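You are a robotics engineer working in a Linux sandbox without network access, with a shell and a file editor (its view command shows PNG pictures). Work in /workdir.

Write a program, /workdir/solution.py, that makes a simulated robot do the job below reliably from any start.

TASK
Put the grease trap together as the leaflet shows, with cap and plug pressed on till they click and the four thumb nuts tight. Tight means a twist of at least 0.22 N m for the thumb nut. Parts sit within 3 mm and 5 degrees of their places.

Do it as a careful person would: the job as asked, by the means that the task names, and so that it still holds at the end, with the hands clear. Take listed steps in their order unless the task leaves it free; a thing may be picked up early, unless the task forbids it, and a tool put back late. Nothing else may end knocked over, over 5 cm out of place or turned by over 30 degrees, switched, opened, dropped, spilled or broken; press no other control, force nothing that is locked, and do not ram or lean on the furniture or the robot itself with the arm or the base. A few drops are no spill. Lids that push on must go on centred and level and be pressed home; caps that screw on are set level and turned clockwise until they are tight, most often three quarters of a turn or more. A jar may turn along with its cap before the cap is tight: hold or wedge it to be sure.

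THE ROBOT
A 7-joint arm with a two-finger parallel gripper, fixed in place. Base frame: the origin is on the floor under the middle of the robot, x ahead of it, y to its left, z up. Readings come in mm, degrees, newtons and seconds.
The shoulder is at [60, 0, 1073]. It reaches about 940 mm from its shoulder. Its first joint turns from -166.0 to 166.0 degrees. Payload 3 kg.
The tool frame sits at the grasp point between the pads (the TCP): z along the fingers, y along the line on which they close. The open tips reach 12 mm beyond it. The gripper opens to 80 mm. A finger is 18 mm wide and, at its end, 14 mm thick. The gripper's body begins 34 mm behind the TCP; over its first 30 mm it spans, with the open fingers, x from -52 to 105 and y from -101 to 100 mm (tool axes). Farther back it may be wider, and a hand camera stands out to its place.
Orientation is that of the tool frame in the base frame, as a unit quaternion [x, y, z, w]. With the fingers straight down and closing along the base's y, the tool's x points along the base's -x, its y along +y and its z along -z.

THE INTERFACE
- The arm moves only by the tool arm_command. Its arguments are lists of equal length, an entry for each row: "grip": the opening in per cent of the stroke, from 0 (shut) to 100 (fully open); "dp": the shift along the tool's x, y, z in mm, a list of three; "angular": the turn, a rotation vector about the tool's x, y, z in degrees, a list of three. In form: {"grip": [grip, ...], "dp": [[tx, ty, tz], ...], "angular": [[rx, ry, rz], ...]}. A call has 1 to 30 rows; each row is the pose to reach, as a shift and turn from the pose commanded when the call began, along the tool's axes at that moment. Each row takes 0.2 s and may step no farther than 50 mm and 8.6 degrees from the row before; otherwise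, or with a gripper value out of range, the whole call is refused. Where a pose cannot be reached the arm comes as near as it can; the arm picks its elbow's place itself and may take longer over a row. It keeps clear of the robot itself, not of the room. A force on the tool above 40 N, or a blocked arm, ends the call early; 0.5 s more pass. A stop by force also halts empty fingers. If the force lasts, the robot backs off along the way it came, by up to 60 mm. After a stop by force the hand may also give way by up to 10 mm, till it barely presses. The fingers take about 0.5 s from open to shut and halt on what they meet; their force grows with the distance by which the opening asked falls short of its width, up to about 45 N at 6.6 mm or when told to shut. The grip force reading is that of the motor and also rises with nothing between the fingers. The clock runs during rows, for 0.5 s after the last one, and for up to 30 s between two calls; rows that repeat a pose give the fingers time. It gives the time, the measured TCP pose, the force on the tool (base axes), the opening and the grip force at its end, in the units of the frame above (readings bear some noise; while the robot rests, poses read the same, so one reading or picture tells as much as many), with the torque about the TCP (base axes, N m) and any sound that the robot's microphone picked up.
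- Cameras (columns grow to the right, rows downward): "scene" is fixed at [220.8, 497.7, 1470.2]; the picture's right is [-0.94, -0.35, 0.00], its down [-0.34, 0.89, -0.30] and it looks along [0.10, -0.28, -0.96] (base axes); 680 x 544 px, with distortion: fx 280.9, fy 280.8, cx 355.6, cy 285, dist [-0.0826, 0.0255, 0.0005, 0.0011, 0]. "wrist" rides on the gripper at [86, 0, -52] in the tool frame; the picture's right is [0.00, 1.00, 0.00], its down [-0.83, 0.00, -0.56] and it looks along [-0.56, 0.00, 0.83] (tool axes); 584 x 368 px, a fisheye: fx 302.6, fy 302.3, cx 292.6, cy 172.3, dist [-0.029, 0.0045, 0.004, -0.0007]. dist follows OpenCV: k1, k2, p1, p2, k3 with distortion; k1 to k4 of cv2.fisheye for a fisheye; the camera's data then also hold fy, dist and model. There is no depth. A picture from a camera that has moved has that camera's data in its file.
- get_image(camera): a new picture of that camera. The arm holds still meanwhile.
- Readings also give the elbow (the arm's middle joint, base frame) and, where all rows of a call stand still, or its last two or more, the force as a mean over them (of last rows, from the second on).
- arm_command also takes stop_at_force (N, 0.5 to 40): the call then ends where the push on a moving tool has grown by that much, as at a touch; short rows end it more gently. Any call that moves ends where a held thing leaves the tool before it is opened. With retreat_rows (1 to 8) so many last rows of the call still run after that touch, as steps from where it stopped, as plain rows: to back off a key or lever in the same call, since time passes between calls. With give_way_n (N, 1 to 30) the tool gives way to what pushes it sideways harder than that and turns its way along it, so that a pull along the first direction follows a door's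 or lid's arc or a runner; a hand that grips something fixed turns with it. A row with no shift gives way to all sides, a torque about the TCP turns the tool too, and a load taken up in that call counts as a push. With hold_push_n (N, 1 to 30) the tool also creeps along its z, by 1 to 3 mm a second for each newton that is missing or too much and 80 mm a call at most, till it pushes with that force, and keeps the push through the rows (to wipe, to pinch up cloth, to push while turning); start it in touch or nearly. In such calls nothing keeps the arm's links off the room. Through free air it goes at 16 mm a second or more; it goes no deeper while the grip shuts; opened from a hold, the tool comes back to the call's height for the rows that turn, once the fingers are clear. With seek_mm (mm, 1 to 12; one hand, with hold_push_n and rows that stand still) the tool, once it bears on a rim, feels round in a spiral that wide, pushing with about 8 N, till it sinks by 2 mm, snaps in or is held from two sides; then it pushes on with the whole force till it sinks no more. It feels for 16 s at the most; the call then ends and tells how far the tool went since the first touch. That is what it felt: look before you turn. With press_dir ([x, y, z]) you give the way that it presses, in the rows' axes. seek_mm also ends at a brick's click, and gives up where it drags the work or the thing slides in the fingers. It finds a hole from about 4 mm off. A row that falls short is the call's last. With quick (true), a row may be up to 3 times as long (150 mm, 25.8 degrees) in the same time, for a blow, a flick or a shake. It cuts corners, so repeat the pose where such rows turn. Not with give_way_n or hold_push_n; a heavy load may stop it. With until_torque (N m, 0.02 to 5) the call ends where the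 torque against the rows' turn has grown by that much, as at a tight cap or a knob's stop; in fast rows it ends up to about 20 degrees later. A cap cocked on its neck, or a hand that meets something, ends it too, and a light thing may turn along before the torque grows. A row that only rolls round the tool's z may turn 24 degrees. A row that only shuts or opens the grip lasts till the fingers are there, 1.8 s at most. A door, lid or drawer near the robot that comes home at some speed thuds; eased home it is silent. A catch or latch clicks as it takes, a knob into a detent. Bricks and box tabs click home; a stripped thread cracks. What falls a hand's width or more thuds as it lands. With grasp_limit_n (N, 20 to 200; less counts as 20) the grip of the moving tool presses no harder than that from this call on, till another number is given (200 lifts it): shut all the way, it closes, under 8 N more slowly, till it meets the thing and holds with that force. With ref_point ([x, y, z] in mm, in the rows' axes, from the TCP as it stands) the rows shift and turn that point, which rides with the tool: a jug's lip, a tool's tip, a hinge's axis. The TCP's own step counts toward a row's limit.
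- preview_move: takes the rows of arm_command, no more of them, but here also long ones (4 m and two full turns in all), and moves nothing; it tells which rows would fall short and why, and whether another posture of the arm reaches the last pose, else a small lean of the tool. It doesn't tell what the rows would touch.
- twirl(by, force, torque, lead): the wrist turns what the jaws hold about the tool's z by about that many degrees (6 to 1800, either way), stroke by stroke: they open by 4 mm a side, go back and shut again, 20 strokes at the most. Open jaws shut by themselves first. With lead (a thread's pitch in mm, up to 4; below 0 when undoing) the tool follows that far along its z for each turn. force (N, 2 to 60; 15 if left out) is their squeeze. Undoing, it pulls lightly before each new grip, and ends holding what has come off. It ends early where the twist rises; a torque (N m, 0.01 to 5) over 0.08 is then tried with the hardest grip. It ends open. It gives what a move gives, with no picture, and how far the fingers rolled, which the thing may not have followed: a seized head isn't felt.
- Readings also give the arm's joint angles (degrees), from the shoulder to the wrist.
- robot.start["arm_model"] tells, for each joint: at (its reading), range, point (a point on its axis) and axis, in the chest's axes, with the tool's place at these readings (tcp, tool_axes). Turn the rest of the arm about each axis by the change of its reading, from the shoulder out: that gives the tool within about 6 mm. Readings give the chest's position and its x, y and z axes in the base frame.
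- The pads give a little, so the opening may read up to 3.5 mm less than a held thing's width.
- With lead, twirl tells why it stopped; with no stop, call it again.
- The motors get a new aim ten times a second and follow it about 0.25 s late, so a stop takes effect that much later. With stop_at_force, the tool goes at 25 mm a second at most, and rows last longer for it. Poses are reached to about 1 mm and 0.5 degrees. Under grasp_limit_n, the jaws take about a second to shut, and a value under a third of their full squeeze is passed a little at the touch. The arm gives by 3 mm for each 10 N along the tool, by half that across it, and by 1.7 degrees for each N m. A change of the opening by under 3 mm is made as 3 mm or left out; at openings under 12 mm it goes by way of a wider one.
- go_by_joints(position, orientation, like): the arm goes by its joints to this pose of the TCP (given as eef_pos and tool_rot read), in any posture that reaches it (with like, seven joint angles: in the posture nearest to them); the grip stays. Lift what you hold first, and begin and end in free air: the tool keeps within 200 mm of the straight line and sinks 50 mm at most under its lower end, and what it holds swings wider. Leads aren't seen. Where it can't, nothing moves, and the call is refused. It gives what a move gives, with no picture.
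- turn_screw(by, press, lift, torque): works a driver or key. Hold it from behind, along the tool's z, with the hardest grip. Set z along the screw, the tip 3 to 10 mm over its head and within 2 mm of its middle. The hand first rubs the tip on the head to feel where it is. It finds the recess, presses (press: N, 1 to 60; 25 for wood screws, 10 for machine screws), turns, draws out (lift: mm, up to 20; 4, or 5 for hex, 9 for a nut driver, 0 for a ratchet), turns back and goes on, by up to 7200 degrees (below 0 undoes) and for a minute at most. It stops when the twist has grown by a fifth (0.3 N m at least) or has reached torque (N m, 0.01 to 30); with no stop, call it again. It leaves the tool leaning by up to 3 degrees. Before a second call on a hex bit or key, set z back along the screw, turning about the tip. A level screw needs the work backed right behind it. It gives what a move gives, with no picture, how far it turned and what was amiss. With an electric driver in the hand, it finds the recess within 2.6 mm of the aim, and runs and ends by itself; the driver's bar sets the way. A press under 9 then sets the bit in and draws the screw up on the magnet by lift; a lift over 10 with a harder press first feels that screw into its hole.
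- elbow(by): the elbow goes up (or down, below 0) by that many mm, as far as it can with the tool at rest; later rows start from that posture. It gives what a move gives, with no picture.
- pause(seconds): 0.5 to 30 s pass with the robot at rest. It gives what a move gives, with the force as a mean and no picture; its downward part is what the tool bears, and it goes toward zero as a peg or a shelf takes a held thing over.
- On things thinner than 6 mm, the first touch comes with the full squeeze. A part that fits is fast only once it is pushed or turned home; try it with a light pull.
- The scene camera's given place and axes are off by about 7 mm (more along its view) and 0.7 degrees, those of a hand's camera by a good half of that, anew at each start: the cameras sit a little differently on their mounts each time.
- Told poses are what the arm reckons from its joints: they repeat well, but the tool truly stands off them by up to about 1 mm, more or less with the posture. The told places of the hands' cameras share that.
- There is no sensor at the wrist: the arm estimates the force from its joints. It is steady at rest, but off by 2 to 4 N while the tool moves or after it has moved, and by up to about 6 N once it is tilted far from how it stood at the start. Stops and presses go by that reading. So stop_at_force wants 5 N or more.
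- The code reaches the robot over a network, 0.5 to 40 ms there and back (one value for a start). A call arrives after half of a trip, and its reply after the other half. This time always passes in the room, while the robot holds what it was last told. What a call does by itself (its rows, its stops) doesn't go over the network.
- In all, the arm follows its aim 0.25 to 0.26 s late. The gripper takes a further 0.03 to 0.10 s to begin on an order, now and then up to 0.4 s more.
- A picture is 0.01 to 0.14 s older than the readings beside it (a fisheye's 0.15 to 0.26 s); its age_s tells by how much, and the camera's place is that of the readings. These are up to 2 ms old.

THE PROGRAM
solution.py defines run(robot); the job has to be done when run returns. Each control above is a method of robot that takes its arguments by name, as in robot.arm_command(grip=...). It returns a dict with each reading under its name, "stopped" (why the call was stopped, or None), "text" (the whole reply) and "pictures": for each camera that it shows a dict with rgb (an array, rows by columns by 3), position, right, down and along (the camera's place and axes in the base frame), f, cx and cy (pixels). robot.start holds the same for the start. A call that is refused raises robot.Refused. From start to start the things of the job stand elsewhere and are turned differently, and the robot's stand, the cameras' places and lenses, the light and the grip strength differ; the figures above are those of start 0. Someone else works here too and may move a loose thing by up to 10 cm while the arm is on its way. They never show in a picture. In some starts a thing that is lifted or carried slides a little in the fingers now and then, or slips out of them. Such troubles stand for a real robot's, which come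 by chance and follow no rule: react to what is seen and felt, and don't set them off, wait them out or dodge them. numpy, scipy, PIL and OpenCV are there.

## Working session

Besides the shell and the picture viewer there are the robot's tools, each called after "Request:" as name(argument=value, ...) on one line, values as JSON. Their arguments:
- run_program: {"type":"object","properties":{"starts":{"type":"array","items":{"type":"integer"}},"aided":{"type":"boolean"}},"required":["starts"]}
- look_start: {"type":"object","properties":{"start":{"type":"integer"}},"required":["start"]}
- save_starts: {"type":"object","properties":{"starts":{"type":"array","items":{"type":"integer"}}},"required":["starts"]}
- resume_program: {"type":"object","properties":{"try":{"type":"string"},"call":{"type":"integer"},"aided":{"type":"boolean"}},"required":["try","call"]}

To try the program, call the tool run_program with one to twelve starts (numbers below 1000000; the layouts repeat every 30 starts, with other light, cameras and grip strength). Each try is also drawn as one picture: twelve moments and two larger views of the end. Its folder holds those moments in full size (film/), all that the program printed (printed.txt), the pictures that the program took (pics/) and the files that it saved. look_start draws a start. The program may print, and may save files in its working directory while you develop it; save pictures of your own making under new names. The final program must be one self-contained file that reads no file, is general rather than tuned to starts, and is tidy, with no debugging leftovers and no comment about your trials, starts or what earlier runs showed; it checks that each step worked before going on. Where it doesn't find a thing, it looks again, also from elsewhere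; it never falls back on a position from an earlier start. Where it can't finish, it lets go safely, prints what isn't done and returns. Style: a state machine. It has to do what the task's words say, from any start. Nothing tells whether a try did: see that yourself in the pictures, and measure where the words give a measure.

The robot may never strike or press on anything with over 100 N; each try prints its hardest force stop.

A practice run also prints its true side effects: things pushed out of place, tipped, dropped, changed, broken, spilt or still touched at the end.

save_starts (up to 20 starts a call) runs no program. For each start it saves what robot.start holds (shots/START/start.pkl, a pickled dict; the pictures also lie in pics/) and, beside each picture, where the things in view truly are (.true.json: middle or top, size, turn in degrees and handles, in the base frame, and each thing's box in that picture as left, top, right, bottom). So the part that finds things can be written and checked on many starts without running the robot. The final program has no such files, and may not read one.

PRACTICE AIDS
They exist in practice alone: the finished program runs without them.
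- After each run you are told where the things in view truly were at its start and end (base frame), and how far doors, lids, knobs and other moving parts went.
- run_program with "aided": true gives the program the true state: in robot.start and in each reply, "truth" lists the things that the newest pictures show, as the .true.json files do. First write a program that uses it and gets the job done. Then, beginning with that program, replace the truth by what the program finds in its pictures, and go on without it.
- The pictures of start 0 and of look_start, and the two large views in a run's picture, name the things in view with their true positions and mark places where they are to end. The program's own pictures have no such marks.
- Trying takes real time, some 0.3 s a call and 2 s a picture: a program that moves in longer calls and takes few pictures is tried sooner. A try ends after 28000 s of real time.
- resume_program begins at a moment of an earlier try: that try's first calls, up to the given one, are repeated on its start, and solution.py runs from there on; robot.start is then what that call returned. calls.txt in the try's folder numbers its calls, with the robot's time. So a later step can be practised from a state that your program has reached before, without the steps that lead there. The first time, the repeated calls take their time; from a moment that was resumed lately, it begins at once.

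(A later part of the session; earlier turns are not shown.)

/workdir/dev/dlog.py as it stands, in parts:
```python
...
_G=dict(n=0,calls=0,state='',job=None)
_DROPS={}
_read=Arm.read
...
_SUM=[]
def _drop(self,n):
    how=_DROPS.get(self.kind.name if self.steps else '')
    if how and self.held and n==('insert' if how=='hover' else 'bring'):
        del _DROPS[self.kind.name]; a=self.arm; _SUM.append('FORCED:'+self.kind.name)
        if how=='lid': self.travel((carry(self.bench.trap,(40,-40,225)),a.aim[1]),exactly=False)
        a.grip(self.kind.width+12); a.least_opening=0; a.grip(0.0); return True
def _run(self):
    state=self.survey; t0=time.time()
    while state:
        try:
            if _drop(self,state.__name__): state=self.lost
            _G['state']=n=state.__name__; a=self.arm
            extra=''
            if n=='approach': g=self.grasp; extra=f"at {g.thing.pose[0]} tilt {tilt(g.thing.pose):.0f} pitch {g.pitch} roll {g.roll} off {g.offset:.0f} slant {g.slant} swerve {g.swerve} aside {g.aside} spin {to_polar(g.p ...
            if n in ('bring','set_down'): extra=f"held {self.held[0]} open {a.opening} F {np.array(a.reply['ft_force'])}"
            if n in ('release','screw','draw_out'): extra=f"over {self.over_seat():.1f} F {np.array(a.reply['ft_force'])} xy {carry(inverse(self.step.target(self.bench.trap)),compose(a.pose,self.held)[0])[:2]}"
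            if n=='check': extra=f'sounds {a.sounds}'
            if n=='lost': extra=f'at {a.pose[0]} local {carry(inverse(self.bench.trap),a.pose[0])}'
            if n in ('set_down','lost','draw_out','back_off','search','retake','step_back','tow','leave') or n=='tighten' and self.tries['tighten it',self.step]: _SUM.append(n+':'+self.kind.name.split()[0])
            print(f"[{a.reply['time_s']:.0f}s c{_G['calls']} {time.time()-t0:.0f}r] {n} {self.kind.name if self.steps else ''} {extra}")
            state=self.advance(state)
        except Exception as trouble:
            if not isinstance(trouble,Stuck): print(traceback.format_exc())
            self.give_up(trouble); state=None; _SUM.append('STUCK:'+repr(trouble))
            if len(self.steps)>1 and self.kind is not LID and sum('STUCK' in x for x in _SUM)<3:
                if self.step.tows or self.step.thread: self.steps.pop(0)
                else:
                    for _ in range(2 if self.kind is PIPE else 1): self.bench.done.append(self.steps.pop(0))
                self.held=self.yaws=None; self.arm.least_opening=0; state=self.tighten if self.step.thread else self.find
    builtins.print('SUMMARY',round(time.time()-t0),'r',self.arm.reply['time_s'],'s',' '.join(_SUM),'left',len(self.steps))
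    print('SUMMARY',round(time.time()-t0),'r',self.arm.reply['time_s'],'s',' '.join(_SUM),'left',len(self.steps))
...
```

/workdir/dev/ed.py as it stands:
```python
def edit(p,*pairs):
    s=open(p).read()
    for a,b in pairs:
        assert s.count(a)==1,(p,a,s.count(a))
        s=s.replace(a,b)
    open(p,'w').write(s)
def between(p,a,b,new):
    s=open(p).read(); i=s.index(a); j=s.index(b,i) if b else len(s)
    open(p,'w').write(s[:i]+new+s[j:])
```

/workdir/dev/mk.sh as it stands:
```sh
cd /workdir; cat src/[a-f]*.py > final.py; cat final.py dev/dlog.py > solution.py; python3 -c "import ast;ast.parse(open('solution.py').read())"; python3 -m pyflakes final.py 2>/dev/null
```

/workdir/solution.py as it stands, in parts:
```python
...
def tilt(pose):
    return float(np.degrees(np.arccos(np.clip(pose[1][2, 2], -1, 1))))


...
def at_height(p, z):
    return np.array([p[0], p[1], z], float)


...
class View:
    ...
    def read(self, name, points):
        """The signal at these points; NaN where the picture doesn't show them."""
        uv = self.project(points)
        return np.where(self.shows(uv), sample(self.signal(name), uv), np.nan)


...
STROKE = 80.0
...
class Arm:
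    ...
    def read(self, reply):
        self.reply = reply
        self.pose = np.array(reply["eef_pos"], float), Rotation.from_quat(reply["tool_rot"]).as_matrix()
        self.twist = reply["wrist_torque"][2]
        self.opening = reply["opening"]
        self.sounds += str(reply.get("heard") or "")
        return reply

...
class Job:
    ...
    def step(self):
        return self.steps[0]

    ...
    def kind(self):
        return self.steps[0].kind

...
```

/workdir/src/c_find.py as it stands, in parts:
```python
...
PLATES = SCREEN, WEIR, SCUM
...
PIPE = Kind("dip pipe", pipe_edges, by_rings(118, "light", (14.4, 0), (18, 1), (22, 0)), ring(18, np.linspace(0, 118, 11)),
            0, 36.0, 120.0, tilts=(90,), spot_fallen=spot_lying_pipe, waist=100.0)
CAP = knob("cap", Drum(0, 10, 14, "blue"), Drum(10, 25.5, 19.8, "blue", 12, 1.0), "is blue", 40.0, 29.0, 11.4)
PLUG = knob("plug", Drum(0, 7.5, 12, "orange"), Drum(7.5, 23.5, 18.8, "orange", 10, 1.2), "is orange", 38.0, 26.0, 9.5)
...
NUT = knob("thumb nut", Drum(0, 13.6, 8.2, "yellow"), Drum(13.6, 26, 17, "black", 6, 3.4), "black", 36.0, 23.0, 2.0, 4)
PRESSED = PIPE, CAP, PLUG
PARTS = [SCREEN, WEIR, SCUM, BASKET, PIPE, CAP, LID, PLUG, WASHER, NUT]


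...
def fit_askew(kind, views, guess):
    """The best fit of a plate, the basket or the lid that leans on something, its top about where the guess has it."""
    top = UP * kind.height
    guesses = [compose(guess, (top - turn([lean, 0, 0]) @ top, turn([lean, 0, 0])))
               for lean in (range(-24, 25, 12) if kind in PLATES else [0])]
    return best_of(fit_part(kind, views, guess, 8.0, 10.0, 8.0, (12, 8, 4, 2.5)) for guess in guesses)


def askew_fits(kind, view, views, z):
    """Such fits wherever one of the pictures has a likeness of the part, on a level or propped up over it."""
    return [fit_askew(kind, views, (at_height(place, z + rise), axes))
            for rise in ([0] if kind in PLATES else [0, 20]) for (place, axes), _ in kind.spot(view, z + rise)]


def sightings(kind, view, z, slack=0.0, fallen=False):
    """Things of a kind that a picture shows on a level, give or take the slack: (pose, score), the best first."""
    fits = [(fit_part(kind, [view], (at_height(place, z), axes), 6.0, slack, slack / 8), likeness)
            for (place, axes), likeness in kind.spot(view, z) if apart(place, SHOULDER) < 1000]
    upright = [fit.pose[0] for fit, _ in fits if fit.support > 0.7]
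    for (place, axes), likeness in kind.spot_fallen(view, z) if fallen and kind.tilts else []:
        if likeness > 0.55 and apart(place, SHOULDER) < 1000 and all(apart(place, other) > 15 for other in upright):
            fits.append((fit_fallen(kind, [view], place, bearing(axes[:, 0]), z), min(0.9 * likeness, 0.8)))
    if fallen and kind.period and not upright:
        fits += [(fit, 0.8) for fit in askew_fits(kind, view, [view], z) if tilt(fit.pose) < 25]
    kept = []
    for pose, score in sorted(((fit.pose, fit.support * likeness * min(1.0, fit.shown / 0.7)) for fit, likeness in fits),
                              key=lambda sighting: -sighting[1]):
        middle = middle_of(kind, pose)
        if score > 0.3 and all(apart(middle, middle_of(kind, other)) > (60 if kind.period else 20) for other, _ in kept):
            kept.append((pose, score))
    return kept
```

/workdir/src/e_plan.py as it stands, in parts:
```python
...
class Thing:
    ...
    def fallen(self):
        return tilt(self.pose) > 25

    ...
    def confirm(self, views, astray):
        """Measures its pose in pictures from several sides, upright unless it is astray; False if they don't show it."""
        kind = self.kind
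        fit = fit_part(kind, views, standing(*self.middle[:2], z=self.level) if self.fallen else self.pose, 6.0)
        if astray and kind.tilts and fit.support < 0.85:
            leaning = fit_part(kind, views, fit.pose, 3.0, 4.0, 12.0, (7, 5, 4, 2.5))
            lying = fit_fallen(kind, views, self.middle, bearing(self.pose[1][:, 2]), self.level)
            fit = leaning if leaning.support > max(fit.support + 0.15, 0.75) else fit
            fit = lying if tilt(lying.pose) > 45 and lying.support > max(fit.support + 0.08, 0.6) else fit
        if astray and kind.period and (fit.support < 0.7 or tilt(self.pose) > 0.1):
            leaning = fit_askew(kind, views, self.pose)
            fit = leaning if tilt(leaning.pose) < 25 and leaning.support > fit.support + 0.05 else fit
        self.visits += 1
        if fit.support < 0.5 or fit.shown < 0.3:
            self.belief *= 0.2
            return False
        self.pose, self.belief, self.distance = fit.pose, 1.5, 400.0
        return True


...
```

View /workdir/tmp/a.png

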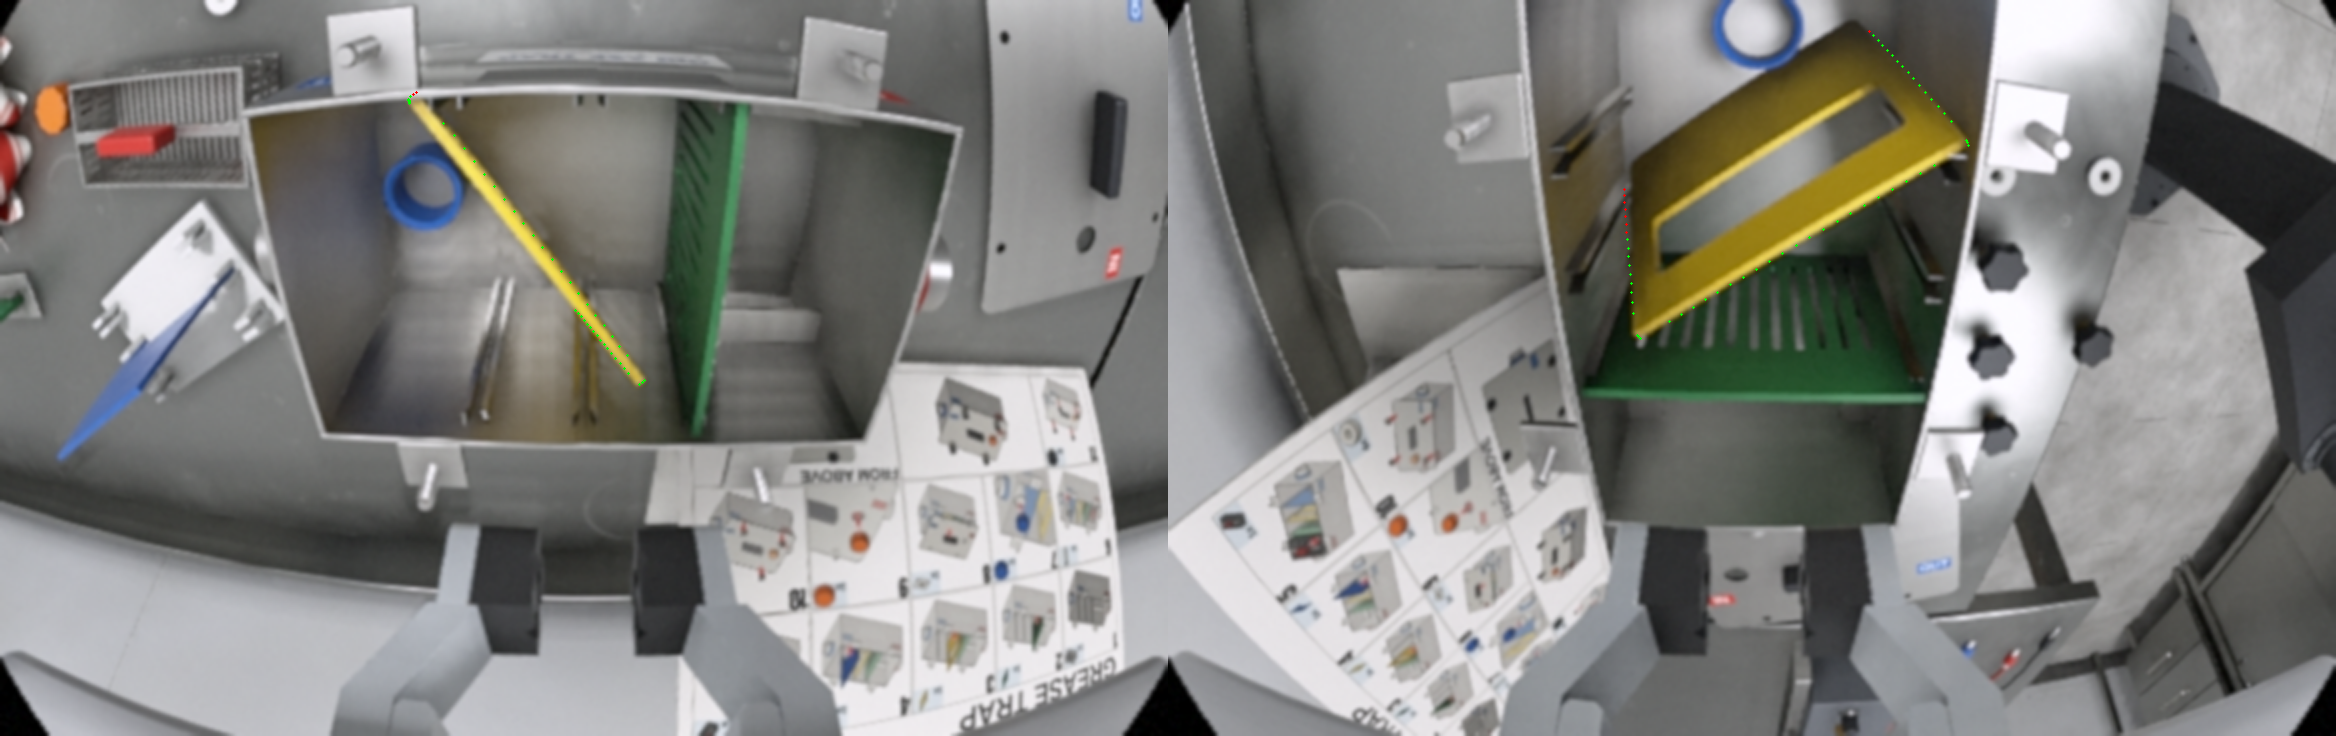

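```bash
cd /workdir && grep -H -B3 "\] lost " runs/0[12]*/log.txt runs/0[12]*/printed.txt 2>/dev/null | grep "^runs.*\(\[\|>>\)" | grep -v "look\|fit" | cut -c1-200 | sed 's/; the commanded.*//' | grep -A1 -B1 "left the tool\|\] lost" | head -60
```

```text
runs/023_start121/log.txt-[764s c319 909r] bring washer held [ 0.1  0.  14. ] open 24.8 F [ 0.5  0.  -1.2]
runs/023_start121/log.txt-      >> 766.7 [515.9 502.  960.2] [ 0.8 -0.9 -0.4] open 0.0 ['heard: thud', 'stopped in row 11: the held thing left the tool
runs/023_start121/log.txt:[767s c320 912r] lost washer at [515.9 502.  960.2] local [210.5  20.4 220.2]
runs/023_start138/log.txt-[577s c250 636r] take washer 
runs/023_start138/log.txt-      >> 586.0 [209.6 475.3 888.4] [ 2.8 -0.7 -0.9] open 0.0 ['heard: thud', 'stopped in row 6: the held thing left the tool
runs/023_start138/log.txt:[586s c254 643r] lost washer at [209.6 475.3 888.4] local [ -85.9 -226.8  148.4]
runs/023_start143/log.txt-[635s c285 681r] take washer 
runs/023_start143/log.txt-[645s c289 689r] bring washer held [-2.1  0.  14.7] open 24.6 F [ 0.1 -1.2 -0.1]
runs/023_start143/log.txt-      >> 647.4 [627.3 347.6 960.3] [-0.3  0.   0.4] open 0.0 ['heard: thud', 'stopped in row 9: the held thing left the tool
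runs/023_start143/log.txt:[647s c290 691r] lost washer at [627.3 347.6 960.3] local [ 58.1 143.2 220.3]
runs/023_start143/log.txt-[1805s c734 2591r] take washer 
runs/023_start143/log.txt-      >> 1811.7 [455.1 166.  931.1] [0.3 0.3 0.2] open 0.0 ['stopped in row 5: the held thing left the tool
runs/023_start143/log.txt:[1812s c737 2605r] lost washer at [455.1 166.  931.1] local [  69.2 -106.5  191.1]
runs/023_start143/log.txt-[1863s c767 2656r] take washer 
runs/023_start143/log.txt-      >> 1869.6 [433.4 163.1 916.1] [ 0.  -1.   0.1] open 0.0 ['stopped in row 4: the force on the tool passed its limit at 40 N (the readings are from after the stop); the c
runs/023_start143/log.txt:[1870s c770 2670r] lost washer at [433.4 163.1 916.1] local [  74.6 -104.7  176.1]
runs/023_start143/log.txt-[1929s c804 2729r] take washer 
runs/023_start143/log.txt-      >> 1936.2 [412.3 162.  950.6] [-3.4  0.8 -1.1] open 0.0 ['stopped in row 9: the held thing left the tool
runs/023_start143/log.txt:[1936s c807 2745r] lost washer at [412.3 162.  950.6] local [  72.7 -104.4  210.6]
runs/023_start143/log.txt-[1984s c837 2796r] take washer 
runs/023_start143/log.txt-      >> 1991.5 [394.4 161.8 951.3] [-1.9  1.3 -1.4] open 0.0 ['stopped in row 9: the held thing left the tool
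runs/023_start143/log.txt:[1992s c840 2814r] lost washer at [394.4 161.8 951.3] local [  72.  -105.   211.3]
runs/023_start143/log.txt-[2040s c870 2861r] take washer 
runs/023_start143/log.txt-      >> 2047.1 [376.9 161.2 948.7] [-3.  -1.5 -0.6] open 0.0 ['stopped in row 8: the held thing left the tool
runs/023_start143/log.txt:[2047s c873 2878r] lost washer at [376.9 161.2 948.7] local [  73.2 -103.3  208.7]
runs/023_start143/log.txt-[2195s c940 3018r] take washer 
runs/023_start143/log.txt-      >> 2202.1 [362.3 161.6 949.5] [-1.7  0.4 -0.4] open 0.0 ['stopped in row 9: the held thing left the tool
runs/023_start143/log.txt:[2202s c943 3034r] lost washer at [362.3 161.6 949.5] local [  75.2 -103.   209.5]
runs/023_start143/log.txt-[2310s c988 3142r] take washer 
runs/023_start143/log.txt-      >> 2317.1 [344.6 161.6 949.3] [-1.4 -1.   0.1] open 0.0 ['stopped in row 9: the held thing left the tool
runs/023_start143/log.txt:[2317s c991 3158r] lost washer at [344.6 161.6 949.3] local [  74.1 -104.4  209.3]
runs/027_start130/log.txt-[150s c62 223r] take weir plate 
runs/027_start130/log.txt-[161s c66 234r] bring weir plate held [-36.    0.  132.7] open 4.0 F [-1.5  0.4 -0.5]
runs/027_start130/log.txt-      >> 163.9 [ 521.4  478.9 1066.9] [-0.2  0.7 -0.1] open 0.0 ['stopped in row 12: the held thing left the tool
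runs/027_start130/log.txt:[164s c67 237r] lost weir plate at [ 521.4  478.9 1066.9] local [  6.3 -45.4 326.9]
runs/027_start130/log.txt-[731s c310 906r] insert scum plate 
runs/027_start130/log.txt-      >> 751.8 [578.2 455.  966.8] [-1.4 -0.7 -0.5] open 4.0 ['the tool went since the first touch: [3.7, -3.7, -48.3]', 'stopped in row 5: it sank and bears again, or is hel
runs/027_start130/log.txt:[755s c316 942r] lost scum plate at [578.  455.5 966. ] local [ 62.6 -21.7 226. ]
runs/027_start130/log.txt-[1472s c615 1621r] take dip pipe 
runs/027_start130/log.txt-      >> 1480.0 [700.4 279.4 903.4] [-0.2  0.6 -0.6] open 0.0 ['stopped in row 12: the held thing left the tool
runs/027_start130/log.txt:[1480s c618 1626r] lost dip pipe at [700.4 279.4 903.4] local [274.  -61.3 163.4]
runs/027_start142/log.txt-[286s c124 332r] take basket 
runs/027_start142/log.txt-      >> 296.8 [568.4 294.9 990.1] [2.2 1.9 1.8] open 0.0 ['heard: thud', 'stopped in row 9: the held thing left the tool
runs/027_start142/log.txt:[297s c128 338r] lost basket at [568.4 294.9 990.1] local [314.  -90.9 250.1]
runs/027_start142/log.txt-[641s c268 667r] take plug 
runs/027_start142/log.txt-      >> 651.3 [393.2 355.6 912.5] [-0.6  1.4 -0.6] open 0.0 ['heard: thud', 'stopped in row 7: the held thing left the tool
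runs/027_start142/log.txt:[651s c272 674r] lost plug at [393.2 355.6 912.5] local [ 146.6 -171.5  172.5]
runs/027_start144/log.txt-[505s c210 546r] take plug 
runs/027_start144/log.txt-      >> 515.7 [444.7 232.8 873.3] [ 0.  -1.3  0.4] open 0.0 ['stopped in row 5: the held thing left the tool
runs/027_start144/log.txt:[516s c214 554r] lost plug at [444.7 232.8 873.3] local [ 148.9 -170.8  133.3]
runs/018_start58/printed.txt-[309s c114 361r] insert dip pipe 
runs/018_start58/printed.txt-      >> 315.7 [ 429.7  555.5 1063.6] [-2.7  0.3  0.8] open 0.0 ['heard: thud', 'stopped in row 29: the held thing left the tool
runs/018_start58/printed.txt:[330s c118 381r] lost dip pipe 
runs/020_start100/printed.txt-[426s c170 523r] take lid 
runs/020_start100/printed.txt-      >> 436.0 [231.7 733.4 968.5] [ 2.   1.  -2.4] open 0.0 ['heard: thud', 'stopped in row 11: the held thing left the tool
runs/020_start100/printed.txt:[436s c174 535r] lost lid at [231.7 733.4 968.5] local [-379.5  -71.2  228.5]
runs/020_start93/printed.txt-[430s c183 510r] take plug 
runs/020_start93/printed.txt-[441s c187 520r] bring plug held [ 2.   0.  25.1] open 35.9 F [ 1.2 -0.5 -0.6]
runs/020_start93/printed.txt-      >> 441.9 [499.5 264.1 969.8] [ 1.6 -2.   1.3] open 0.0 ['heard: thud', 'stopped in row 3: the held thing left the tool
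runs/020_start93/printed.txt:[442s c188 521r] lost plug at [499.5 264.1 969.8] local [202.2 146.1 229.8]
```

```bash
cd /workdir && cat > tmp/e.py <<'E'
exec(open('dev/ed.py').read())
edit('src/c_find.py',
('''    return [fit_askew(kind, views, (at_height(place, z + rise), axes))
            for rise in ([0] if kind in PLATES else [0, 20]) for (place, axes), _ in kind.spot(view, z + rise)]
''','''    fits = [fit_askew(kind, views, (at_height(place, z + rise), axes))
            for rise in ([0] if kind in PLATES else [0, 20]) for (place, axes), _ in kind.spot(view, z + rise)]
    return [fit for fit in fits if tilt(fit.pose) < FALLEN]
'''),
('''askew_fits(kind, view, [view], z) if tilt(fit.pose) < 25]''','''askew_fits(kind, view, [view], z)]'''),
('''PRESSED = PIPE, CAP, PLUG
''','''PRESSED = PIPE, CAP, PLUG
FALLEN = 25.0                # the tilt beyond which a part counts as lying
'''))
edit('src/e_plan.py',('return tilt(self.pose) > 25','return tilt(self.pose) > FALLEN'),('tilt(leaning.pose) < 25','tilt(leaning.pose) < FALLEN'))
s=open('dev/dlog.py').read()
a=s.index('def _drop(self,n):'); b=s.index('def _run(self):')
s=s[:a]+'''class _Rob:
    """practice only: lets go of a carried part at a random row, to try the recoveries"""
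    def __init__(s,robot,job): s.r,s.job,s.fuse,s.left=robot,job,None,list(_TEST.get('drops',())); s.rng=np.random.default_rng(int(robot.start['pictures']['wrist']['rgb'].astype(int).sum())+_TEST.get('seed',0))
    def __getattr__(s,k): return getattr(s.r,k)
    def arm_command(s,**k):
        j=s.job; a=j.arm
        if j.steps and j.held and j.kind.name in s.left and _G['state'] in ('take','bring') and not j.step.tows and not k.get('stop_at_force') and not a.gap:
            if s.fuse is None: s.fuse=int(s.rng.integers(3,21))
            n=len(k['dp'])
            if s.fuse<n or _G['state']=='bring':
                i=max(min(s.fuse,n-2),0); s.fuse=None; s.left.remove(j.kind.name); _SUM.append('FORCED:'+j.kind.name)
                m=min(i+4,n); g=100*(j.kind.width+8)/STROKE
                o=s.r.arm_command(grip=[0.0]*i+[g]*(m-i),dp=k['dp'][:m],angular=k['angular'][:m])
                a.read(o); a.aim=a.pose
                a.read(s.r.arm_command(grip=[0.0],dp=[[0,0,0]],angular=[[0,0,0]]))
                raise Slipped
            s.fuse-=n
        return s.r.arm_command(**k)
def _trim(self):
    if _TEST.get('only') and self.steps and not _G.get('trimmed'):
        _G['trimmed']=1; names=list(_TEST['only']); keep=[]
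        for st in self.steps:
            if st.kind.name in names: names.remove(st.kind.name); keep.append(st)
        self.steps=keep
    if _TEST.get('only'): self.steps=[st for st in self.steps if not st.thread]
'''+s[b:]
s=s.replace('_DROPS={}','_TEST={}')
s=s.replace('''    state=self.survey; t0=time.time()
''','''    state=self.survey; t0=time.time()
    if _TEST: self.arm.robot=_Rob(self.robot,self)
''').replace('''            if _drop(self,state.__name__): state=self.lost
''','''            _trim(self)
            if _G.get('trimmed') and not self.steps: state=self.finish
''')
open('dev/dlog.py','w').write(s)
E
python3 tmp/e.py && sh dev/mk.sh && python3 dev/lint.py; cat dev/mk.sh; echo "_TEST.update(only=('dip pipe','cap','lid','plug','washer','washer','thumb nut'),drops=('dip pipe','cap','lid','plug','washer','washer','thumb nut'))" >> solution.py; python3 -c "import ast;ast.parse(open('solution.py').read())"
```

```text
cd /workdir; cat src/[a-f]*.py > final.py; cat final.py dev/dlog.py > solution.py; python3 -c "import ast;ast.parse(open('solution.py').read())"; python3 -m pyflakes final.py 2>/dev/null
```

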